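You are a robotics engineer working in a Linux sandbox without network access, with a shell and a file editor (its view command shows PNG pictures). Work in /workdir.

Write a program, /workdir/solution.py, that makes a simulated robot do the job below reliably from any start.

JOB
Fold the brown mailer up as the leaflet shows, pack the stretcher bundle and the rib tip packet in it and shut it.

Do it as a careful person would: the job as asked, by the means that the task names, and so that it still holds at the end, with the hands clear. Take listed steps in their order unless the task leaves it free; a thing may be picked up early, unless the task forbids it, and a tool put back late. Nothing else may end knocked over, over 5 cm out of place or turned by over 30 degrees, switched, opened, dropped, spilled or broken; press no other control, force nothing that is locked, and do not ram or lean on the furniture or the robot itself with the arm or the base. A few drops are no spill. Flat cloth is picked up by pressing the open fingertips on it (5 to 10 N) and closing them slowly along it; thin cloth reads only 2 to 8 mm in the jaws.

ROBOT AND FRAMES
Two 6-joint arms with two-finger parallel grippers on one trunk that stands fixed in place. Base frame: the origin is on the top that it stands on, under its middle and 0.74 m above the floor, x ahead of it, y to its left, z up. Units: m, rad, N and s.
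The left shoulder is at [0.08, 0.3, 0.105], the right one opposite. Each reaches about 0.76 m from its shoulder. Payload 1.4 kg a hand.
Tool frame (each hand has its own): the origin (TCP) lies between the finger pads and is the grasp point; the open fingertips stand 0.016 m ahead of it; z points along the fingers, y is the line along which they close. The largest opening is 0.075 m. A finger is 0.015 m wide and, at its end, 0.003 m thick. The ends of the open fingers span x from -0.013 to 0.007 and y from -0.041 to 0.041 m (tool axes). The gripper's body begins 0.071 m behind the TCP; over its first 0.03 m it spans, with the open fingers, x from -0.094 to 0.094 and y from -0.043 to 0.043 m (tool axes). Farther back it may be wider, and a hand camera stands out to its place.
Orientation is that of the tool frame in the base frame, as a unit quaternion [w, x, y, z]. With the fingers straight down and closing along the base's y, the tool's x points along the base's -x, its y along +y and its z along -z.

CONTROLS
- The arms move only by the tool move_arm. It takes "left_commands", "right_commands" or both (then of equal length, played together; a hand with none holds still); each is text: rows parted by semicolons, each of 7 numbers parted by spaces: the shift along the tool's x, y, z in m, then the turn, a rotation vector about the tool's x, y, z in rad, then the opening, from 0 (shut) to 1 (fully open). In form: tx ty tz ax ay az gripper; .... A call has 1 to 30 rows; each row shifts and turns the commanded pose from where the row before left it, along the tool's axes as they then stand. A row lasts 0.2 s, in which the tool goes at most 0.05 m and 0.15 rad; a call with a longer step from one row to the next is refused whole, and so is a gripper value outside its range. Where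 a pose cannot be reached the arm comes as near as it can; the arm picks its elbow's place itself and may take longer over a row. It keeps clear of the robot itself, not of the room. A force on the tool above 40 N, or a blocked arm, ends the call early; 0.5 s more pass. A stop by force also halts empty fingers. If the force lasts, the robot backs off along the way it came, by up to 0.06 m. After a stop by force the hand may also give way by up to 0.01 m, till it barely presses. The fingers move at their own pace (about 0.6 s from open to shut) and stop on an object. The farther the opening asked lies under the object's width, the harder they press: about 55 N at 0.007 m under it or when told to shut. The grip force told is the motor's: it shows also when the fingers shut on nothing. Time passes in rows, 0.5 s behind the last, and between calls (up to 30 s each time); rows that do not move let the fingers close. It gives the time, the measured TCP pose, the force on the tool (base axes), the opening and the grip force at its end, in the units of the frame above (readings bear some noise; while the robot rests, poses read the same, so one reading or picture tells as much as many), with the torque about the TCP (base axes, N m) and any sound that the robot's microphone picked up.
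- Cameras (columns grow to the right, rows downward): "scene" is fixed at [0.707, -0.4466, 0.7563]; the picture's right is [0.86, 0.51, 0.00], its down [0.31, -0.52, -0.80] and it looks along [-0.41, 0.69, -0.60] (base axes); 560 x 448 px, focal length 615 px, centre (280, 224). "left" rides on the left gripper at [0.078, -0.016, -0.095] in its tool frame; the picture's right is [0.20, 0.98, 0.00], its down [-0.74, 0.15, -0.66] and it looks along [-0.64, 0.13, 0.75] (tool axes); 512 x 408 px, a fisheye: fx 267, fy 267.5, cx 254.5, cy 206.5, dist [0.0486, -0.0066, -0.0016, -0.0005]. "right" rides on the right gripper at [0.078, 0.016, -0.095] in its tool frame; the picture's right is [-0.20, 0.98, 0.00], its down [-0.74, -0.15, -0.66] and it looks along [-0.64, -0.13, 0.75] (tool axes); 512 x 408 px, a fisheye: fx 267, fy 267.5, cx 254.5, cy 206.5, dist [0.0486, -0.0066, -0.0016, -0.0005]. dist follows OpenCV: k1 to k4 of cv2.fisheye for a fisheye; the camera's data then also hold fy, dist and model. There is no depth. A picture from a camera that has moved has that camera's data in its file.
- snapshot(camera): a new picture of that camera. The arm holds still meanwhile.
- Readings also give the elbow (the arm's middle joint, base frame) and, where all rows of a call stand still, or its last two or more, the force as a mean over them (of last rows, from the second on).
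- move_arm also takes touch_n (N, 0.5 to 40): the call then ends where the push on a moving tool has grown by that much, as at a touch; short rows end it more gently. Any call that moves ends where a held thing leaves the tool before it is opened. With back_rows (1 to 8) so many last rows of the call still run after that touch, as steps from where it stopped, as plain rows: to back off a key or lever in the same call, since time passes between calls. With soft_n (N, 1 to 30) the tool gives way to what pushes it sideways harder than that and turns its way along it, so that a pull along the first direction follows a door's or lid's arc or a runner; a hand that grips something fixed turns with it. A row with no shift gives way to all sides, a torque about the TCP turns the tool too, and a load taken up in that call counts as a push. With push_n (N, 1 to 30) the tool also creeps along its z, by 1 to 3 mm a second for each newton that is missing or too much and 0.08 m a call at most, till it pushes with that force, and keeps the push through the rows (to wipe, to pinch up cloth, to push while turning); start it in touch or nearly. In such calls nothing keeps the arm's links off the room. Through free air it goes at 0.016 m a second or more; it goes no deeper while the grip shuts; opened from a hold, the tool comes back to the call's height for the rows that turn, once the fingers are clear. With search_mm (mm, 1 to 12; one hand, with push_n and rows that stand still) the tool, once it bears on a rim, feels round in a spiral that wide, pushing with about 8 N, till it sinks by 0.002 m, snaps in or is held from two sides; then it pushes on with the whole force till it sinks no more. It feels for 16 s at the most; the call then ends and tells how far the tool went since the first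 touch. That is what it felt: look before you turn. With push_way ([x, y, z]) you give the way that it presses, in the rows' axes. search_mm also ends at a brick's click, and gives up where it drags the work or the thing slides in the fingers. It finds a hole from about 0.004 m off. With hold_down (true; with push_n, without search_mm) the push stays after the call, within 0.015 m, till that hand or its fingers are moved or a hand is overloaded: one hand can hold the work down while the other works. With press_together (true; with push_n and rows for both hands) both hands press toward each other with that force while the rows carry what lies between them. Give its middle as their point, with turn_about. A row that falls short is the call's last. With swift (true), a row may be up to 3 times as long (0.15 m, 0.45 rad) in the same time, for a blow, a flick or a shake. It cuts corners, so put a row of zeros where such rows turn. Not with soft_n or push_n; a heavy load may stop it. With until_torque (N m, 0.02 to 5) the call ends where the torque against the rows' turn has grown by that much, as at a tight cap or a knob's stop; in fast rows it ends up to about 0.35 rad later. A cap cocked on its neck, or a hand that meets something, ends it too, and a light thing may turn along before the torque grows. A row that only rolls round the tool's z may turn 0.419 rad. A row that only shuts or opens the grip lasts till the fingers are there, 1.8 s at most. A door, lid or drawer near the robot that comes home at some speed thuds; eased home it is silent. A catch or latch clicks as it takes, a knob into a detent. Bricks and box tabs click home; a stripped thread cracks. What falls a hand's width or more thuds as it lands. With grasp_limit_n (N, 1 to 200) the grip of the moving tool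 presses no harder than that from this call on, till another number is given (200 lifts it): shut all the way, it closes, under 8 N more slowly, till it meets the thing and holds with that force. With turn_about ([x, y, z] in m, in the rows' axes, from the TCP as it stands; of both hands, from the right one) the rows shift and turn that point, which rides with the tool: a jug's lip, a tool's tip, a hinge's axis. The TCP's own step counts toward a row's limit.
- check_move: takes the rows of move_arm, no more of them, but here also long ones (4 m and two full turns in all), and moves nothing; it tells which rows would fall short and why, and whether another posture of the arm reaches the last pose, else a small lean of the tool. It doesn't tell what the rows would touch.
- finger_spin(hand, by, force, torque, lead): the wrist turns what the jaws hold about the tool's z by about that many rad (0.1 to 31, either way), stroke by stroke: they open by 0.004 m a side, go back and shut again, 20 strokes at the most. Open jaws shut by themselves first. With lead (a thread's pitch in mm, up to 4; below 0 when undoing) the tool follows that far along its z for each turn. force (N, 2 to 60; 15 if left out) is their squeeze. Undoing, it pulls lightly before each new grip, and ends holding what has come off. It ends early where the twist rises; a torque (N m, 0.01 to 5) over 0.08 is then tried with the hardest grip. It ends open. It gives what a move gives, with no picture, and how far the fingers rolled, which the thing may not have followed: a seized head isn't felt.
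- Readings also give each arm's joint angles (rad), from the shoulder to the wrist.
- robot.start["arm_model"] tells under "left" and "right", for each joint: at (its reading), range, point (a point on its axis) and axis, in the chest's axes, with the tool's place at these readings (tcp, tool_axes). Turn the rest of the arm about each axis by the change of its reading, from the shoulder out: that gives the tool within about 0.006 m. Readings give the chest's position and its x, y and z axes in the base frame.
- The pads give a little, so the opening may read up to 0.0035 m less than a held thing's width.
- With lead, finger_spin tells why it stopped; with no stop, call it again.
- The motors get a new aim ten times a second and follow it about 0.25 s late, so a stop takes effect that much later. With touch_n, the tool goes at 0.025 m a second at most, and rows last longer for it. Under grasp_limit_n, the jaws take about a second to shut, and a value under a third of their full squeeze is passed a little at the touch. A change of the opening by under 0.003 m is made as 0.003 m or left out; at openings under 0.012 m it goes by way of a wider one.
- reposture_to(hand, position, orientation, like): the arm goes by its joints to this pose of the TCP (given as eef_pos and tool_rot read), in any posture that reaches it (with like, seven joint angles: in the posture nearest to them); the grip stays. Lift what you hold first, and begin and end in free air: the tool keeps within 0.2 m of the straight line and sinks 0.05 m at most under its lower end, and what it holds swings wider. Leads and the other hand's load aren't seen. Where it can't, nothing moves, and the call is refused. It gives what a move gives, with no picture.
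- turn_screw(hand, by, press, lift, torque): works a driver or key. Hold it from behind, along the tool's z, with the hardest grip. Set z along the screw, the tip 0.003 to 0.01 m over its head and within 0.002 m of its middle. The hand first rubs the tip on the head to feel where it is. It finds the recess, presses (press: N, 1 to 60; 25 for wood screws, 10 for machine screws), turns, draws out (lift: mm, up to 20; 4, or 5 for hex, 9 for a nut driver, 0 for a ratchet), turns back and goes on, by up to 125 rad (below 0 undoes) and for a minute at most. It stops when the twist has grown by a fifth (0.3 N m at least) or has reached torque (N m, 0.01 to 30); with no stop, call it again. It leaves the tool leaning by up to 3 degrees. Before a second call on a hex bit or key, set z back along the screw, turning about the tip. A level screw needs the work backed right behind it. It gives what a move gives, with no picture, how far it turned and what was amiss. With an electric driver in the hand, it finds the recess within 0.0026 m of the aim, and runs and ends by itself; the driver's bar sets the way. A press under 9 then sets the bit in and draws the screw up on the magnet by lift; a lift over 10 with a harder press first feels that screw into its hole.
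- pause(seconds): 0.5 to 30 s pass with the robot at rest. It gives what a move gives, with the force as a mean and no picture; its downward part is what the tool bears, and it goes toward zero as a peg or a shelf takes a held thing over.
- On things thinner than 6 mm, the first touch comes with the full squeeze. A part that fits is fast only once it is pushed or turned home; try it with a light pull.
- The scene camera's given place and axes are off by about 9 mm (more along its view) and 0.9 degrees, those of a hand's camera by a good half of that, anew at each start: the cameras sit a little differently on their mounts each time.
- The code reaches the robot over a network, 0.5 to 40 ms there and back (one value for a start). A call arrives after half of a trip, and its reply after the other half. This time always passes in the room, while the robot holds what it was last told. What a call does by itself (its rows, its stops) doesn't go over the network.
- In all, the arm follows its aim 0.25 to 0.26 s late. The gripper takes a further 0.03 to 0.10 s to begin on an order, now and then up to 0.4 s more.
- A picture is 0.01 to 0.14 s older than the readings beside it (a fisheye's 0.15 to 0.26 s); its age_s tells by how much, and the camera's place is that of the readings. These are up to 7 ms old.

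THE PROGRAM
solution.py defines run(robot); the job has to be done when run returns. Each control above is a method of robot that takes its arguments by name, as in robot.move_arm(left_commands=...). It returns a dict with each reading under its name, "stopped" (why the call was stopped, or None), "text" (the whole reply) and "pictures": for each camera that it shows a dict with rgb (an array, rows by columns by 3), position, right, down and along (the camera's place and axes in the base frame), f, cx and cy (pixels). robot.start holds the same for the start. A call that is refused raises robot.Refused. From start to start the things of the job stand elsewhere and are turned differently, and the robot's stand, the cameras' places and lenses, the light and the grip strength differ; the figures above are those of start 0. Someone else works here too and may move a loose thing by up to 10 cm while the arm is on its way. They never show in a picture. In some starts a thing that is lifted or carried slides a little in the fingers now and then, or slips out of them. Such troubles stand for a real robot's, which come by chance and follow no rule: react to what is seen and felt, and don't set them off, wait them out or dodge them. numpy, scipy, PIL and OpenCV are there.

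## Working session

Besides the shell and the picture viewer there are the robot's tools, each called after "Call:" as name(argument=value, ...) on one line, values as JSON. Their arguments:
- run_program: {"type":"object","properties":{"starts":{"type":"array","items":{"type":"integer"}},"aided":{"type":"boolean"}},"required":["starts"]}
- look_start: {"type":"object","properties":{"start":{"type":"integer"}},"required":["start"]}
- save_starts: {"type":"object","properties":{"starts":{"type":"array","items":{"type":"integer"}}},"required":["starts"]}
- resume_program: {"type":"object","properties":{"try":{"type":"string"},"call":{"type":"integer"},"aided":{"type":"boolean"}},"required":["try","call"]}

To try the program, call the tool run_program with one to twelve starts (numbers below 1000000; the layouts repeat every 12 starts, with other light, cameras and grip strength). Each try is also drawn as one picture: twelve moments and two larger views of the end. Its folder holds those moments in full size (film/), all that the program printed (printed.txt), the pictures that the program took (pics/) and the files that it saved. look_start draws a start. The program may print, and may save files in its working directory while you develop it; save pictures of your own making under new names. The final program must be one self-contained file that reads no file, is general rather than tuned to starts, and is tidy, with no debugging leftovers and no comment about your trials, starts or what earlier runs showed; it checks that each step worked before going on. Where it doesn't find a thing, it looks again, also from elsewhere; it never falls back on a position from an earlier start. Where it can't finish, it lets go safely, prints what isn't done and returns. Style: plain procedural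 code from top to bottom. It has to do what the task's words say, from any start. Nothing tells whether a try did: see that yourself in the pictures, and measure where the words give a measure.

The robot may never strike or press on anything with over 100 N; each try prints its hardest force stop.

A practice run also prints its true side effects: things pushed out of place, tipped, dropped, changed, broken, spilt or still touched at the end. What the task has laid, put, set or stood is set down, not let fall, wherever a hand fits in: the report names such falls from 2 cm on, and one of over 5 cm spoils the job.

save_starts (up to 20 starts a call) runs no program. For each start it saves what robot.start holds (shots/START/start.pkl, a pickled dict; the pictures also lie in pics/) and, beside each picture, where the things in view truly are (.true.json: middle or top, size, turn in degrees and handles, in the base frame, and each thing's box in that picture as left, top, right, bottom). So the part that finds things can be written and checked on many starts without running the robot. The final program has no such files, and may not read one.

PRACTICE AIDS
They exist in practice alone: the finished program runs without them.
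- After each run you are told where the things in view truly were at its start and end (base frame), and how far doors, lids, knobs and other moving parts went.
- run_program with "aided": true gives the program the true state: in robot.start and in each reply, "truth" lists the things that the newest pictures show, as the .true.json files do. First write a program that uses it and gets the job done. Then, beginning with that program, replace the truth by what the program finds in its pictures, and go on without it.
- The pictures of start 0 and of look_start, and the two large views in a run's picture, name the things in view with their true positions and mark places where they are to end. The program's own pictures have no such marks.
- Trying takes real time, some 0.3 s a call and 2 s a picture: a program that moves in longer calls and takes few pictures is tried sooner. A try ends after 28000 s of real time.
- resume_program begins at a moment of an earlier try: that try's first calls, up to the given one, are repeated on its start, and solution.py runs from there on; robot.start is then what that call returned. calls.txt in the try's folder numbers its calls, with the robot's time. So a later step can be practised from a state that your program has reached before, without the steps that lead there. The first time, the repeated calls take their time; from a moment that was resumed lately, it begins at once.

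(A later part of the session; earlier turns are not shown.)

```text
truly, at the start (base frame, m): brown mailer middle [0.166, 0.118, 0.002], turned 87.0 degrees; stretcher bundle middle [0.071, 0.634, 0.018], turned 77.0 degrees; brown mailer inside top [0.162, 0.118, 0.003], turned 87.0 degrees; rib tip packet middle [0.034, 0.496, 0.019], turned -12.0 degrees; brown mailer right front ear middle [0.258, 0.234, 0.002], turned to -0.0 degrees (shut 90.0, open 0.0); brown mailer right inner wall middle [0.178, 0.319, 0.002], turned to 0.0 degrees (shut 90.0, open 0.0); brown mailer right wall top middle [0.176, 0.285, 0.002], turned to 0.0 degrees (shut 90.0, open 0.0); brown mailer right outer wall middle [0.174, 0.25, 0.002], turned to -0.0 degrees (shut 90.0, open 0.0); brown mailer front wall middle [0.251, 0.113, 0.002], turned to 0.0 degrees (shut 90.0, open 0.0); brown mailer right back ear middle [0.09, 0.244, 0.002], turned to 0.0 degrees (shut 90.0, open 0.0); brown mailer left inner wall middle [0.154, -0.084, 0.002], turned to 0.0 degrees (shut 90.0, open 0.0); brown mailer left front ear middle [0.243, -0.008, 0.002], turned to -0.0 degrees (shut 90.0, open 0.0); brown mailer left wall top middle [0.156, -0.049, 0.002], turned to 0.0 degrees (shut 90.0, open 0.0); brown mailer back wall middle [0.081, 0.123, 0.002], turned to -0.0 degrees (shut 90.0, open 0.0); brown mailer left outer wall middle [0.158, -0.015, 0.002], turned to -0.0 degrees (shut 90.0, open 0.0); brown mailer right lid wing middle [0.004, 0.24, 0.002], turned to 0.0 degrees (shut 90.0, open 0.0)
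truly, at the end (base frame, m): brown mailer middle [0.267, 0.021, 0.002], turned 90.0 degrees; stretcher bundle middle [0.287, 0.016, 0.012], turned -91.0 degrees; rib tip packet middle [0.242, 0.042, 0.013], turned 87.0 degrees; goods board middle [0.059, 0.59, 0.005], turned -15.0 degrees; white tray middle [-0.245, 0.665, 0.015], turned 90.0 degrees; brown mailer left wall top middle [0.267, -0.077, 0.065], turned to 80.7 degrees (shut 90.0, open 0.0)
truly, parts that move: brown mailer right front ear turns from 90 (shut) to 0 (open) degrees: -0 at the start, -27.8 to 172 on the way, 89.5 at the end; brown mailer right inner wall turns from 90 (shut) to 0 (open) degrees: 0 at the start, 0 to 109.4 on the way, 96.7 at the end; brown mailer right wall top turns from 90 (shut) to 0 (open) degrees: 0 at the start, 0 to 99.5 on the way, 82.6 at the end; brown mailer right outer wall turns from 90 (shut) to 0 (open) degrees: -0 at the start, -0.8 to 90.4 on the way, 89.6 at the end; brown mailer front wall turns from 90 (shut) to 0 (open) degrees: 0 at the start, -2.5 to 148.2 on the way, 89.3 at the end; brown mailer right back ear turns from 90 (shut) to 0 (open) degrees: 0 at the start, -12.6 to 172 on the way, 89.5 at the end; brown mailer left inner wall turns from 90 (shut) to 0 (open) degrees: 0 at the start, 0 to 111.7 on the way, 98.5 at the end; brown mailer left front ear turns from 90 (shut) to 0 (open) degrees: -0 at the start, -27.8 to 172 on the way, 89.5 at the end
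all done 403 ['373 the lid: the lid did not come down.']

start 69: the program ran to its end; ended at 876 s after 375 calls; force stops 0; side effects: none; picture: runs/088_start69/film.png
truly, at the start (base frame, m): brown mailer middle [0.242, 0.159, 0.002], turned 69.0 degrees; stretcher bundle middle [0.211, 0.468, 0.018], turned -124.0 degrees; brown mailer inside top [0.238, 0.16, 0.003], turned 69.0 degrees; rib tip packet middle [0.296, 0.584, 0.019], turned 147.0 degrees; brown mailer right front ear middle [0.364, 0.242, 0.002], turned to -0.0 degrees (shut 90.0, open 0.0); brown mailer right wall top middle [0.302, 0.315, 0.002], turned to 0.0 degrees (shut 90.0, open 0.0); brown mailer right inner wall middle [0.314, 0.347, 0.002], turned to 0.0 degrees (shut 90.0, open 0.0); brown mailer right outer wall middle [0.289, 0.282, 0.002], turned to -0.0 degrees (shut 90.0, open 0.0); brown mailer front wall middle [0.322, 0.128, 0.002], turned to 0.0 degrees (shut 90.0, open 0.0); brown mailer right back ear middle [0.207, 0.302, 0.002], turned to 0.0 degrees (shut 90.0, open 0.0); brown mailer back wall middle [0.162, 0.189, 0.002], turned to -0.0 degrees (shut 90.0, open 0.0); goods board middle [0.238, 0.505, 0.005], turned 144.0 degrees; brown mailer right lid wing middle [0.124, 0.324, 0.002], turned to 0.0 degrees (shut 90.0, open 0.0); brown mailer left front ear middle [0.278, 0.015, 0.002], turned to -0.0 degrees (shut 90.0, open 0.0); brown mailer lid middle [0.084, 0.219, 0.002], turned to -0.0 degrees (shut 90.0, open 0.0); brown mailer left outer wall middle [0.195, 0.035, 0.002], turned to -0.0 degrees (shut 90.0, open 0.0)
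truly, at the end (base frame, m): brown mailer middle [0.294, 0.025, 0.002], turned 88.0 degrees; stretcher bundle middle [0.312, 0.014, 0.012], turned 88.0 degrees; rib tip packet middle [0.268, 0.039, 0.013], turned 89.0 degrees; goods board middle [0.238, 0.505, 0.005], turned 144.0 degrees; brown mailer right wall top middle [0.297, 0.123, 0.065], turned to 82.9 degrees (shut 90.0, open 0.0); brown mailer right outer wall middle [0.297, 0.126, 0.033], turned to 89.6 degrees (shut 90.0, open 0.0); brown mailer right inner wall middle [0.297, 0.119, 0.034], turned to 96.4 degrees (shut 90.0, open 0.0); brown mailer right lid wing middle [0.296, 0.115, 0.039], turned to 89.1 degrees (shut 90.0, open 0.0); white tray middle [-0.145, 0.565, 0.015], turned 90.0 degrees; red rosette middle [0.165, 0.925, 0.021], turned 90.0 degrees
truly, parts that move: brown mailer right front ear turns from 90 (shut) to 0 (open) degrees: -0 at the start, -28.1 to 172 on the way, 89.5 at the end; brown mailer right wall top turns from 90 (shut) to 0 (open) degrees: 0 at the start, 0 to 99.4 on the way, 82.9 at the end; brown mailer right inner wall turns from 90 (shut) to 0 (open) degrees: 0 at the start, 0 to 107.4 on the way, 96.4 at the end; brown mailer right outer wall turns from 90 (shut) to 0 (open) degrees: -0 at the start, -0.7 to 90.4 on the way, 89.6 at the end; brown mailer front wall turns from 90 (shut) to 0 (open) degrees: 0 at the start, -2.9 to 148.5 on the way, 89.2 at the end; brown mailer right back ear turns from 90 (shut) to 0 (open) degrees: 0 at the start, -4.7 to 172 on the way, 89.5 at the end; brown mailer back wall turns from 90 (shut) to 0 (open) degrees: -0 at the start, -0.2 to 143.8 on the way, 91.2 at the end; brown mailer right lid wing turns from 90 (shut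) to 0 (open) degrees: 0 at the start, 0 to 172 on the way, 89.1 at the end
all done 375 []

start 64: the program ran to its end; ended at 891 s after 384 calls; force stops 0; side effects: none; picture: runs/088_start64/film.png
truly, at the start (base frame, m): brown mailer middle [0.231, 0.214, 0.002], turned 75.0 degrees; stretcher bundle middle [0.092, 0.596, 0.018], turned 126.0 degrees; brown mailer inside top [0.227, 0.215, 0.003], turned 75.0 degrees; rib tip packet middle [0.172, 0.478, 0.019], turned 37.0 degrees; brown mailer right front ear middle [0.344, 0.31, 0.002], turned to -0.0 degrees (shut 90.0, open 0.0); brown mailer front wall middle [0.314, 0.192, 0.002], turned to 0.0 degrees (shut 90.0, open 0.0); brown mailer right outer wall middle [0.265, 0.342, 0.002], turned to -0.0 degrees (shut 90.0, open 0.0); brown mailer right wall top middle [0.274, 0.376, 0.002], turned to 0.0 degrees (shut 90.0, open 0.0); brown mailer right inner wall middle [0.283, 0.409, 0.002], turned to 0.0 degrees (shut 90.0, open 0.0); brown mailer right back ear middle [0.181, 0.353, 0.002], turned to 0.0 degrees (shut 90.0, open 0.0); brown mailer left front ear middle [0.281, 0.075, 0.002], turned to -0.0 degrees (shut 90.0, open 0.0); brown mailer back wall middle [0.148, 0.236, 0.002], turned to -0.0 degrees (shut 90.0, open 0.0); brown mailer left outer wall middle [0.197, 0.086, 0.002], turned to -0.0 degrees (shut 90.0, open 0.0); brown mailer right lid wing middle [0.096, 0.366, 0.002], turned to 0.0 degrees (shut 90.0, open 0.0); brown mailer left wall top middle [0.188, 0.052, 0.002], turned to 0.0 degrees (shut 90.0, open 0.0); brown mailer left back ear middle [0.119, 0.118, 0.002], turned to 0.0 degrees (shut 90.0, open 0.0)
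truly, at the end (base frame, m): brown mailer middle [0.289, 0.024, 0.002], turned 89.0 degrees; stretcher bundle middle [0.31, 0.019, 0.012], turned -93.0 degrees; rib tip packet middle [0.264, 0.04, 0.013], turned -92.0 degrees; goods board middle [0.117, 0.559, 0.005], turned 34.0 degrees; brown mailer right wall top middle [0.29, 0.121, 0.065], turned to 86.4 degrees (shut 90.0, open 0.0); brown mailer right outer wall middle [0.29, 0.125, 0.033], turned to 89.6 degrees (shut 90.0, open 0.0); brown mailer right inner wall middle [0.29, 0.118, 0.034], turned to 93.0 degrees (shut 90.0, open 0.0); brown mailer right lid wing middle [0.289, 0.114, 0.039], turned to 89.1 degrees (shut 90.0, open 0.0)
truly, parts that move: brown mailer right front ear turns from 90 (shut) to 0 (open) degrees: -0 at the start, -27.8 to 172 on the way, 89.5 at the end; brown mailer front wall turns from 90 (shut) to 0 (open) degrees: 0 at the start, -2.9 to 148.2 on the way, 89.2 at the end; brown mailer right outer wall turns from 90 (shut) to 0 (open) degrees: -0 at the start, -0.4 to 90.4 on the way, 89.6 at the end; brown mailer right wall top turns from 90 (shut) to 0 (open) degrees: 0 at the start, 0 to 99.5 on the way, 86.4 at the end; brown mailer right inner wall turns from 90 (shut) to 0 (open) degrees: 0 at the start, 0 to 109.3 on the way, 93 at the end; brown mailer right back ear turns from 90 (shut) to 0 (open) degrees: 0 at the start, -4.2 to 172 on the way, 89.5 at the end; brown mailer left front ear turns from 90 (shut) to 0 (open) degrees: -0 at the start, -27.8 to 172 on the way, 89.5 at the end; brown mailer back wall turns from 90 (shut) to 0 (open) degrees: -0 at the start, -0.3 to 143.2 on the way, 91.2 at the end
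all done 384 []
```

```bash
cd /workdir && cp -r src dev/src_088 && ls runs | tail -15 && for d in runs/088_start*; do echo "== $d"; grep "linger done" $d/log.txt | cut -c1-220; done; wc -l src/*.py
```

```text
087_start177
087_start178
087_start179
088_start169
088_start178
088_start60
088_start61
088_start64
088_start65
088_start69
088_start70
088_start73
088_start82
088_start85
088_start94
== runs/088_start169
448 == linger done t=1058 box 260,-34,0 th 6 |fw=89? bw=91? l=91? lt=88? Lfe=90? Lbe=90? Low=90? Lwt=83? Liw=97? Llw=89? Rfe=90? Rbe=90? Row=90 Rwt=81 Riw=98 Rlw=89
== runs/088_start178
375 == linger done t=901 box 281,-32,0 th 0 |fw=89? bw=91? l=91? lt=88? Lfe=90? Lbe=90? Low=90? Lwt=82? Liw=98? Llw=89? Rfe=90? Rbe=90? Row=90 Rwt=83 Riw=96 Rlw=89
== runs/088_start60
364 == linger done t=851 box 274,28,0 th -3 |fw=89? bw=91? l=91? lt=88? Lfe=90? Lbe=90? Low=90 Lwt=82 Liw=98 Llw=89 Rfe=90? Rbe=90? Row=90? Rwt=82? Riw=97? Rlw=89?
== runs/088_start61
== runs/088_start64
384 == linger done t=891 box 277,25,0 th -1 |fw=89? bw=91? l=91? lt=88? Lfe=90? Lbe=90? Low=90 Lwt=86 Liw=93 Llw=89 Rfe=90? Rbe=90? Row=90? Rwt=82? Riw=97? Rlw=89?
== runs/088_start65
403 == linger done t=954 box 256,23,0 th 0 |fw=89? bw=91? l=92? lt=88? Lfe=90? Lbe=90? Low=90? Lwt=83? Liw=97? Llw=89? Rfe=90? Rbe=90? Row=90? Rwt=81 Riw=98? Rlw=89?
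== runs/088_start69
375 == linger done t=876 box 278,26,0 th -2 |fw=89? bw=91? l=91? lt=88? Lfe=90? Lbe=90? Low=90 Lwt=83 Liw=96 Llw=89 Rfe=90? Rbe=90? Row=90? Rwt=82? Riw=97? Rlw=89?
== runs/088_start70
== runs/088_start73
419 == linger done t=998 box 254,-37,0 th 1 |fw=89? bw=91? l=91? lt=88? Lfe=90? Lbe=90? Low=90? Lwt=83? Liw=97? Llw=91? Rfe=90? Rbe=90? Row=90 Rwt=82 Riw=97 Rlw=89
== runs/088_start82
373 == linger done t=909 box 282,-37,0 th 2 |fw=89? bw=91? l=88? lt=92? Lfe=90? Lbe=90? Low=90? Lwt=83? Liw=96? Llw=89? Rfe=90? Rbe=90? Row=90 Rwt=81 Riw=98 Rlw=89
== runs/088_start85
450 == linger done t=1041 box 249,-33,0 th 2 |fw=89? bw=91? l=91? lt=88? Lfe=90? Lbe=90? Low=90? Lwt=83? Liw=96? Llw=89? Rfe=90? Rbe=90? Row=90 Rwt=81 Riw=98 Rlw=89
== runs/088_start94
385 == linger done t=913 box 291,-35,0 th 1 |fw=89? bw=91? l=88? lt=91? Lfe=90? Lbe=90? Low=90? Lwt=82? Liw=97? Llw=89? Rfe=90? Rbe=90? Row=90 Rwt=83 Riw=96 Rlw=89
  412 src/10_arm.py
  119 src/20_box.py
  344 src/30_see.py
  141 src/40_start.py
  290 src/50_walls.py
  234 src/60_sides.py
  209 src/70_goods.py
  165 src/80_lid.py
   58 src/85_steps.py
   16 src/90_run.py
 1988 total
```

```bash
cd /workdir && cat src/10_arm.py src/20_box.py
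```

```text
"""Fold the mailer, pack the two goods in it and shut it."""
import itertools
import re
from collections import namedtuple
from types import SimpleNamespace

import cv2
import numpy as np
from scipy.optimize import least_squares
from scipy.spatial.distance import cdist
from scipy.spatial.transform import Rotation

rad, deg = np.radians, np.degrees
SIDE = {'left': 1, 'right': -1}
OTHER = {'left': 'right', 'right': 'left'}
X, Y, Z = np.eye(3)
ZERO = np.zeros(3)
G = SimpleNamespace()       # what the program knows about the robot and the room


class Failed(Exception):
    """A step did not work."""


# ---------------------------------------------------------------- geometry

def V(*values):
    return np.array(values, float)


def unit(v):
    return v / (np.linalg.norm(v, axis=-1, keepdims=True) + 1e-12)


def sind(a):
    return np.sin(rad(a))


def cosd(a):
    return np.cos(rad(a))


def Rx(a):
    c, s = np.cos(a), np.sin(a)
    return np.array([[1, 0, 0], [0, c, -s], [0, s, c]])


def Ry(a):
    c, s = np.cos(a), np.sin(a)
    return np.array([[c, 0, s], [0, 1, 0], [-s, 0, c]])


def Rz(a):
    c, s = np.cos(a), np.sin(a)
    return np.array([[c, -s, 0], [s, c, 0], [0, 0, 1]])


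def heading_of(R):
    return deg(np.arctan2(R[1, 0], R[0, 0]))


def turn_of(R):
    return Rotation.from_matrix(R).as_rotvec()


def turned(v):
    return Rotation.from_rotvec(v).as_matrix()


def frame(z, y):
    """Tool axes with the fingers along z, closing as nearly along y as they can."""
    z = unit(z)
    y = unit(y - z * (y @ z))
    return np.column_stack([np.cross(y, z), y, z])


def downward(heading, lean=0, toward=None):
    """Fingers down, the camera's side facing away from `heading`; the tips lean `toward` a heading (degrees)."""
    toward = heading if toward is None else toward
    return turned(rad(lean) * V(sind(toward), -cosd(toward), 0)) @ Rz(rad(heading)) @ Ry(np.pi)


# ---------------------------------------------------------------- the arms

JOINT_LOW = V(-2.583, -1.536, 0.48, -1.536, 0.035, -2.059)
JOINT_HIGH = V(3.019, 2.059, 3.054, 1.536, 3.107, 2.059)
STIFFNESS = V(80, 80, 80, 10, 11, 10)       # N m / rad
UPPER_ARM, FOREARM, WRIST, HAND = 0.264, V(-0.06, 0, 0.245), 0.074, V(0.044, 0, 0.1663)
TIP = V(0.002, 0, 0.015)                    # the shut fingers' end, in the tool frame


def foot(h):
    return V(0.06, 0.3 * SIDE[h], 0.105)


def links(h, q):
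    """Each joint's point and axis, and the tool's pose."""
    s = SIDE[h]
    R1 = Rz(-s * q[0])
    R2 = R1 @ Ry(q[1])
    R3 = R2 @ Ry(q[2])
    R4 = R3 @ Ry(q[3])
    R5 = R4 @ Rx(-s * (q[4] - np.pi / 2))
    R6 = R5 @ Rz(-s * q[5])
    p2 = foot(h) + 0.02 * R1[:, 0]
    p3 = p2 + UPPER_ARM * R2[:, 2]
    p4 = p3 + R3 @ FOREARM
    p5 = p4 + WRIST * R4[:, 2]
    axes = [-s * Z, R2[:, 1], R2[:, 1], R2[:, 1], -s * R4[:, 0], -s * R6[:, 2]]
    return np.array([foot(h), p2, p3, p4, p5, p5]), np.array(axes), p5 + R6 @ HAND, R6


def fk(h, q):
    return links(h, q)[2:]


def ik(h, p, R):
    """The joint angles for a tool pose."""
    s = SIDE[h]
    d = p - R @ HAND - foot(h)
    yaw = np.arctan2(d[1], d[0])
    M = Rz(-yaw) @ R
    pitch = np.arctan2(M[0, 2], M[2, 2]) % (2 * np.pi)
    M = Ry(-pitch) @ M
    side = np.arctan2(-M[1, 2], M[2, 2])
    M = Rx(-side) @ M
    r, z = np.hypot(d[0], d[1]) - 0.02 - WRIST * np.sin(pitch), d[2] - WRIST * np.cos(pitch)
    fore = np.linalg.norm(FOREARM)
    stretch = (r * r + z * z - UPPER_ARM ** 2 - fore ** 2) / (2 * UPPER_ARM * fore)
    bend = np.arccos(np.clip(stretch, -1, 1))
    q2 = np.arctan2(r, z) - np.arctan2(fore * np.sin(bend), UPPER_ARM + fore * np.cos(bend))
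    q3 = bend + np.arctan2(-FOREARM[0], FOREARM[2])
    return V(-s * yaw, q2, q3, pitch - q2 - q3, np.pi / 2 - s * side, -s * np.arctan2(M[1, 0], M[0, 0]))


def balls(h, q):
    """The arm as a set of balls: middle and radius."""
    points, axes, p, R = links(h, q)
    elbow, wrist = points[2], points[3]
    found = [[*(elbow + (wrist - elbow) * t), 0.05] for t in (0, 0.25, 0.5, 0.75)]
    found += [[*wrist, 0.042], [*(points[4] + 0.068 * SIDE[h] * axes[4]), 0.043]]
    for x, z, radius in ((-44, -170, 40), (-44, -125, 36), (-70, -85, 46), (-20, -85, 46), (84, -105, 22),
                         (35, -110, 15), (-25, -45, 32), (-3, -5, 18)):
        found.append([*(p + R @ V(x, 0, z) / 1000), radius / 1000])
    return np.array(found)


def margins(h, q):
    """How much room an arm has, in m: to its joints' limits, the trunk and both arms' feet."""
    body = balls(h, q)[4:]
    posts = np.array([(0, 0, 0.045), (*foot(h)[:2], 0.095), (*foot(OTHER[h])[:2], 0.05)])
    gaps = np.linalg.norm(body[:, None, :2] - posts[:, :2], axis=-1) - body[:, 3:] - posts[:, 2]
    gaps[0, 1] = 1          # the wrist can't get at its own foot
    return np.r_[(q - JOINT_LOW) / 4, (JOINT_HIGH - q) / 4, gaps.min(0)]


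def room(h, aim):
    return margins(h, orders(h, aim)).min()


def gap(a, b):
    """The least distance between two sets of balls."""
    return (cdist(a[:, :3], b[:, :3]) - a[:, 3:] - b[:, 3]).min()


def apart(left, right):
    """The gap between the two arms at their aims."""
    return gap(*(balls(h, ik(h, aim.p, aim.R)) for h, aim in zip(SIDE, (left, right))))


def read_pose(h):
    w, x, y, z = G.reply[h + '_tool_rot']
    return np.array(G.reply[h + '_eef_pos']), Rotation.from_quat([x, y, z, w]).as_matrix()


def read_joints(h):
    return ik(h, *read_pose(h))


def tool(h):
    """Where the tool truly is: the joints' readings are off by G.offset."""
    return fk(h, read_joints(h) + G.offset[h])


def width(h):
    return G.reply[h + '_width']


# A true tool pose, the opening (None: as it is), and the force and torque that the tool is to exert there.
Aim = namedtuple('Aim', 'p R grip force torque', defaults=(None, ZERO, ZERO))


def orders(h, aim):
    """The joint readings to ask for, such that the soft arm stands at the aim under its load."""
    q = ik(h, aim.p, aim.R)
    points, axes, _, _ = links(h, q)
    load = (axes * (np.cross(aim.p - points, aim.force) + aim.torque)).sum(1)
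    return q + load / STIFFNESS - G.offset[h]


def command_for(h, aim):
    """The pose to ask for, given way a little where the arm has no room for the aim."""
    q = orders(h, aim)
    p, R = fk(h, q)

    def errors(q):
        point, axes = fk(h, q)
        return np.r_[point - p, 0.1 * turn_of(axes @ R.T), 10 * np.minimum(0, margins(h, q) - 0.008)]

    return (p, R) if margins(h, q).min() > 0.008 else fk(h, least_squares(errors, q, max_nfev=30).x)


def set_offset(h, offset):
    """Take other joint offsets for an arm that stands in free air."""
    G.offset[h] = offset
    G.aim[h] = Aim(*fk(h, ik(h, *G.command[h]) + offset))


def between(a, b, t):
    def mix(u, v):
        return u + (v - u) * t
    return Aim(mix(a.p, b.p), a.R @ turned(t * turn_of(a.R.T @ b.R)), b.grip,
               mix(a.force, b.force), mix(a.torque, b.torque))


def rows_needed(a, b, step):
    """How many rows take pose a to pose b, at `step` m or 3 * `step` rad a row."""
    far = max(np.linalg.norm(b[0] - a[0]), np.linalg.norm(turn_of(a[1].T @ b[1])) / 3)
    return max(1, int(np.ceil(far / step)))


def play(tracks, **options):
    """Send each hand's list of aims as rows."""
    plan = []
    now = dict(G.command)
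    for number, aims in enumerate(zip(*tracks.values())):
        poses = {h: command_for(h, aim) for h, aim in zip(tracks, aims)}
        n = max(rows_needed(now[h], poses[h], 0.047) for h in tracks)
        plan += [(number, {h: between(Aim(*now[h]), Aim(*poses[h], aim.grip), (i + 1) / n) for h, aim in zip(tracks, aims)})
                 for i in range(n)]
        now.update(poses)
    while plan:
        part, plan, rows = plan[:30], plan[30:], {h: [] for h in tracks}
        for _, row in part:
            for h, aim in row.items():
                p, R = G.command[h]
                G.command[h] = aim.p, aim.R
                G.grip[h] = G.grip[h] if aim.grip is None else aim.grip
                values = [*R.T @ (aim.p - p), *turn_of(R.T @ aim.R), G.grip[h]]
                rows[h].append(' '.join('%.6f' % v for v in values))
        G.reply = G.robot.move_arm(**{h + '_commands': ';'.join(rows[h]) for h in rows}, **options)
        G.heard += str(G.reply.get('heard', ''))
        stop = G.reply['stopped'] or ''
        trouble = stop or next((str(v) for k, v in G.reply.items() if 'reach' in k), None)
        if trouble:
            found, short = re.search(r'row (\d+)', trouble), re.search(r'short by ([\d.]+) m and ([\d.]+) rad', trouble)
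            number, row = part[min(int(found[1]), len(part)) - 1 if found else -1]
            # A stop takes the arms' pressure off: their commands are then their readings.
            slack = [h for h in SIDE if h in tracks or stop and np.linalg.norm(G.reply[h + '_contact_force']) < 2]
            G.command.update({h: read_pose(h) for h in slack})
            if short and float(short[1]) < 0.001:
                G.command.update({h: (row[h].p, G.command[h][1]) for h in tracks})
            push = max(np.linalg.norm(aims[number].force) for aims in tracks.values())
            if short and float(short[1]) < 0.025 and float(short[2]) < 0.2 or stop and push > (3 if 'blocked' in stop else 15):
                number += 1         # near enough, or pressing as it should
            elif 'left the tool' not in stop:
                G.aim.update({h: Aim(*tool(h)) for h in slack})
                raise Failed('a move ended early: %s' % trouble)
            count = min(len(aims[number:]) for aims in tracks.values())
            play({h: tracks[h][number:] if h in tracks else [G.aim[h]] * max(1, count)
                  for h in slack if count or h not in tracks}, **options)
            break
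    for h in tracks:
        G.aim[h] = tracks[h][-1]._replace(grip=None)


def move(step=0.04, options={}, **ways):
    """Take one hand or both along straight lines through their aims (equally many for both)."""
    tracks = {h: [] for h in ways}
    last = dict(G.aim)
    for aims in zip(*ways.values()):
        n = max(rows_needed(last[h], aim, step) for h, aim in zip(ways, aims))
        for h, aim in zip(ways, aims):
            tracks[h] += [between(last[h], aim, (i + 1) / n) for i in range(n)]
            last[h] = aim
    play(tracks, **options)


def go(h, *aims, step=0.04, **options):
    move(step, options, **{h: aims})


def follow(h, aims, enough=None, limit=7.0):
    """Go through aims on the mailer, pushing harder where this soft arm, or the one that holds it, gives way.

    Ends as soon as the tool's pose is `enough`, and tells whether it came so far."""
    held, extra = tool(OTHER[h])[0], ZERO
    for aim in aims:
        go(h, aim._replace(force=aim.force + extra), step=0.01)
        st('follow %s' % extra.round(1), h)
        p, R = tool(h)
        p = p - (tool(OTHER[h])[0] - held)
        if enough and enough(p, R):
            return True
        points, axes, _, _ = links(h, ik(h, aim.p, aim.R))
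        levers = np.cross(axes, aim.p - points)
        extra = extra + 0.8 * np.linalg.solve(levers.T / STIFFNESS @ levers, aim.p - p)
        extra *= limit / max(limit, np.linalg.norm(extra))
    return False


FINGER_BALLS = np.array([(1, 1, 11, 6), (-3, 2, 0, 10), (-10, 4, -17, 16), (-8, 9, -40, 16), (-36, 9, -42, 18),
                         (-8, 11, -62, 16), (-42, 11, -62, 16), (-76, 11, -60, 19)]) / 1000
BODY_BALLS = np.array([(x, y, -86, 23) for x in (-76, -43, -10) for y in (-24, 24)] + [(84, 16, -105, 21), (84, -16, -105, 21),
                      (55, 0, -108, 16), (25, 0, -112, 14), (-44, 0, -125, 34), (-44, 0, -165, 36)]) / 1000


def fine_balls(h, q, opening, load=0.0):
    """The arm as smaller balls; what it holds stands out by `load` on either side."""
    fingers = FINGER_BALLS + opening * V(0, 0.0375, 0, 0)
    held = np.linspace((-load, 0, 0.01, 0.02), (load, 0, 0.01, 0.02), 7 * (load > 0))
    hand, (p, R) = np.vstack([fingers, fingers * [1, -1, 1, 1], BODY_BALLS, held]), fk(h, q)
    return np.vstack([balls(h, q)[:6], np.column_stack([p + hand[:, :3] @ R.T, hand[:, 3]])])


def clearance(h, q, opening, obstacles, load=0.0):
    """How far an arm is from the table and from some balls."""
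    arm = fine_balls(h, q, opening, load)
    return min(gap(arm, obstacles), (arm[:, 2] - arm[:, 3] + (arm[:, 0] - arm[:, 3] > G.edge)).min())


def route(h, aim, load):
    """Joint angles on a way to an aim that stays clear of the mailer, the goods and the other arm.

    A load is carried above the table."""
    start, end, other = (ik(g, a.p, a.R) for g, a in ((h, G.aim[h]), (h, aim), (OTHER[h], G.aim[OTHER[h]])))
    obstacles = np.vstack([things_in_the_way(), balls(OTHER[h], other)])
    opening = G.grip[h] if aim.grip is None else aim.grip

    def free(q):
        p, R = fk(h, q)
        return V(clearance(h, q, opening, obstacles, load), room(h, Aim(p, R)), G.edge - 0.025 - p[0] if load else 1)

    def through(corners):
        corners = [start, *corners, end]
        return [q for a, b in zip(corners, corners[1:]) for q in np.linspace(a, b, 2 + int(np.abs(b - a).max() / 0.05))[1:]]

    # Two corners are drawn by chance, at first ever farther from the straight way and then around the best ones.
    ends, random, best = (free(start), free(end)), np.random.default_rng(0), (-9, None)
    for number, spread in enumerate((*np.linspace(0, 0.5, 300), *np.linspace(0.15, 0.02, 400))):
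        noise = spread * (random.normal(size=6) + random.normal(size=(2, 6)) / 2) * V(0.5, 0.7, 0.7, 1, 0.6, 0.6)
        shares = np.sort(random.uniform(0.1, 0.9, (2, 1)), 0)
        corners = noise + (start + (end - start) * shares if number < 300 else best[1])
        way, worst = through(corners), 9
        for k in random.permutation(len(way)):
            needed = np.minimum(*(spare + 0.05 * np.abs(way[k] - q).max() for spare, q in zip(ends, (start, end))))
            worst = min(worst, (free(way[k]) - np.minimum(needed, 0.025)).min())
            if worst < best[0]:
                break
        best = max(best, (worst, corners), key=lambda found: found[0])
        if best[0] > -0.003:
            break
    if best[0] < -0.011: print('   tight route', h, round(1000 * best[0]), (1000 * np.array(ends)).round().tolist())  # dbg
    return through(best[1])[::-2][::-1]


def swing(h, aim, load=0.0):
    """Go through free air by the joints, which avoids their limits on the way."""
    set_offset(h, G.calibrated[h])
    play({h: [Aim(*fk(h, q), aim.grip) for q in route(h, aim, load)]})


def set_grip(h, opening, **options):
    play({h: [G.aim[h]._replace(grip=opening)]}, **options)


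def shifted(aim, by):
    return aim._replace(p=aim.p + by)


def backed(aim, distance):
    """The aim drawn back along its fingers."""
    return shifted(aim, -distance * aim.R[:, 2])


def anchor(h, aim):
    """Go to an aim in free air in a way that also tells exactly what the arm's command is."""
    p, R = command_for(h, aim)
    x, y, z, w = Rotation.from_matrix(R).as_quat().tolist()
    G.reply = G.robot.reposture_to(hand=h, position=p.tolist(), orientation=[w, x, y, z])
    G.command[h], G.aim[h] = (p, R), aim._replace(grip=None)


def for_hand(h, p, R):
    """Poses are written for the right hand; the left one takes their mirror image."""
    M = np.diag([1.0, -SIDE[h], 1.0])
    return M @ p, M @ R @ M


def out_of_the_way(h, angle):
    """The aim of an arm swung out to its own side by an angle."""
    return Aim(*for_hand(h, V(0.06 + 0.285 * cosd(angle), -0.3 - 0.285 * sind(angle), 0.13), downward(5 - angle)))


def parked(h):
    return out_of_the_way(h, G.parking[h])


def park(h):
    swing(h, parked(h))
    if np.linalg.norm(G.command[h][0] - read_pose(h)[0]) > 0.007:
        anchor(h, parked(h))
# ---------------------------------------------------------------- the mailer's shape
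# Its frame: the origin under the middle of the bottom, x toward the front wall, z up. Sizes in mm.

CARD = 0.003
Panel = namedtuple('Panel', 'parent point axis outline')


def cut_panels():
    ear = [(55.5, 97.3), (114, 97.3), (114, 100), (111.5, 126), (96, 145.3), (59, 145.3), (55.5, 141)]
    notch = [(116.5 - 11 * cosd(a), 11 * sind(a)) for a in range(-90, 91, 30)]
    tuck = [(-222, 86.5), (-262, 86.5), (-271, 84), (-277.5, 77.5), (-280, 68.5)]
    inner = [(50, 170.7), (50, 231), (36, 231), (36, 234), (18, 234), (18, 231)]
    wing = [(-218, 89.4), (-120, 89.4), (-123, 108), (-132, 125), (-146, 138), (-164, 145), (-198, 145)]

    def oblong(x0, x1, y0, y1):
        return [(x0, y0), (x1, y0), (x1, y1), (x0, y1)]

    def mirrored(outline, x, y):
        return [(x * a, y * b) for a, b in outline[::x * y]]

    cuts = {'bottom': (None, (0, 0), Z, oblong(-54, 54, -100.7, 100.7)),
            'front': ('bottom', (54, 0), -Y, [(54, 97.3), (54, -97.3), (116.5, -97.3)] + notch + [(116.5, 97.3)]),
            'back': ('bottom', (-54, 0), Y, oblong(-117, -54, -97.3, 97.3)),
            'lid': ('back', (-117, 0), Y, oblong(-222, -117, -89.4, 89.4)),
            'tuck': ('lid', (-222, 0), Y, tuck + mirrored(tuck, 1, -1))}
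    for h, s in SIDE.items():
        for name, parent, y, outline in (('front ear', 'front', 97.3, ear),
                                         ('back ear', 'back', 97.3, mirrored(ear, -1, 1)),
                                         ('outer', 'bottom', 100.7, oblong(-54, 54, 100.7, 163.7)),
                                         ('top', h + ' outer', 163.7, oblong(-50, 50, 163.7, 170.7)),
                                         ('inner', h + ' top', 170.7, inner + mirrored(inner, -1, 1)),
                                         ('wing', 'lid', 89.4, wing)):
            cuts[h + ' ' + name] = (parent, (0, s * y), s * X, mirrored(outline, 1, s))
    return {name: Panel(parent, V(*point, 500 * CARD) / 1000, axis, np.array(outline) / 1000)
            for name, (parent, point, axis, outline) in cuts.items()}


PANELS = cut_panels()


def panel_poses(box, folds):
    """Each panel's turn and shift out of the flat blank's frame, for a box pose and fold angles in degrees."""
    poses = {}
    for name, panel in PANELS.items():
        p, R = poses.get(panel.parent, box)
        fold = turned(panel.axis * rad(folds.get(name, 0)))
        poses[name] = p + R @ (panel.point - fold @ panel.point), R @ fold
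    return poses


def inside(outline, points):
    a, b = outline[:, None], np.roll(outline, -1, 0)[:, None]
    x, y = points[:, 0], points[:, 1]
    cross = a[..., 0] + (y - a[..., 1]) * (b[..., 0] - a[..., 0]) / (b[..., 1] - a[..., 1] + 1e-12)
    return (((a[..., 1] > y) != (b[..., 1] > y)) & (x < cross)).sum(0) % 2 == 1


def rim_points(step=0.004):
    """Points along every panel's rim: the panel's number, the place and the way outward."""
    found = []
    for k, panel in enumerate(PANELS.values()):
        for a, b in zip(panel.outline, np.roll(panel.outline, -1, 0)):
            n, (u, v) = max(1, int(np.linalg.norm(b - a) / step)), unit(b - a)
            found += [(k, [*(a + (b - a) * (i + 0.5) / n), CARD / 2], [v, -u, 0]) for i in range(n)]
    return [np.array(column) for column in zip(*found)]


RIM_PANEL, RIM_POINT, RIM_OUT = rim_points()


def first_hit(poses, eye, rays):
    """The number of the panel that each ray meets first (-1: none), and how far away."""
    nearest, which = np.full(len(rays), 9.0), np.full(len(rays), -1)
    for k, (name, (p, R)) in enumerate(poses.items()):
        o, d = (eye - p) @ R, rays @ R
        s = (CARD / 2 - o[2]) / np.where(np.abs(d[:, 2]) < 1e-9, 1e-9, d[:, 2])
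        hit = (s > 0) & (s < nearest) & inside(PANELS[name].outline, o[:2] + s[:, None] * d[:, :2])
        nearest[hit], which[hit] = s[hit], k
    return which, nearest


RIM_CUT = first_hit(panel_poses((ZERO, np.eye(3)), {}), Z, unit(RIM_POINT + 0.001 * RIM_OUT - Z))[0] < 0


def mailer_balls():
    found = []
    for name, (p, R) in panel_poses(G.box, G.folds).items():
        outline = PANELS[name].outline
        x, y = (np.linspace(a + 0.003, b - 0.003, 2 + int((b - a) / 0.015)) for a, b in zip(outline.min(0), outline.max(0)))
        grid = np.stack(np.meshgrid(x, y, CARD / 2), -1).reshape(-1, 3)
        grid = grid[inside(outline, grid)]
        found.append(np.column_stack([p + grid @ R.T, np.full(len(grid), 0.005)]))
    return np.vstack(found)


def good_balls(name):
    (c, B), size = G.goods[name], GOODS[name].size
    return np.array([(*(c + t * size[0] * B[:, 0]), 0.6 * size[1]) for t in np.linspace(-0.45, 0.45, 7)])


def things_in_the_way():
    """Balls that cover the mailer, the board and the goods that still lie on it."""
    found = [G.board, mailer_balls()] if G.box else [G.board]
    return np.vstack(found + [good_balls(name) for name in G.goods])


def placed(h, x, y, heading):
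    """A pose of the mailer on the table, written for work with the right hand."""
    return for_hand(h, V(x, y, 0), Rz(rad(heading)))


def on_box(h, point, R, grip=None, force=ZERO, torque=ZERO, tip=ZERO, box=None):
    """The aim that puts the tool's point `tip` at a point (mm) of the mailer's frame, written for the right hand."""
    p, B = G.box if box is None else box
    M = np.diag([1.0, -SIDE[h], 1.0])
    point, R = for_hand(h, np.asarray(point, float) / 1000 - R @ tip, R)
    return Aim(p + B @ point, B @ R, grip, B @ M @ force, -SIDE[h] * B @ M @ torque)
```

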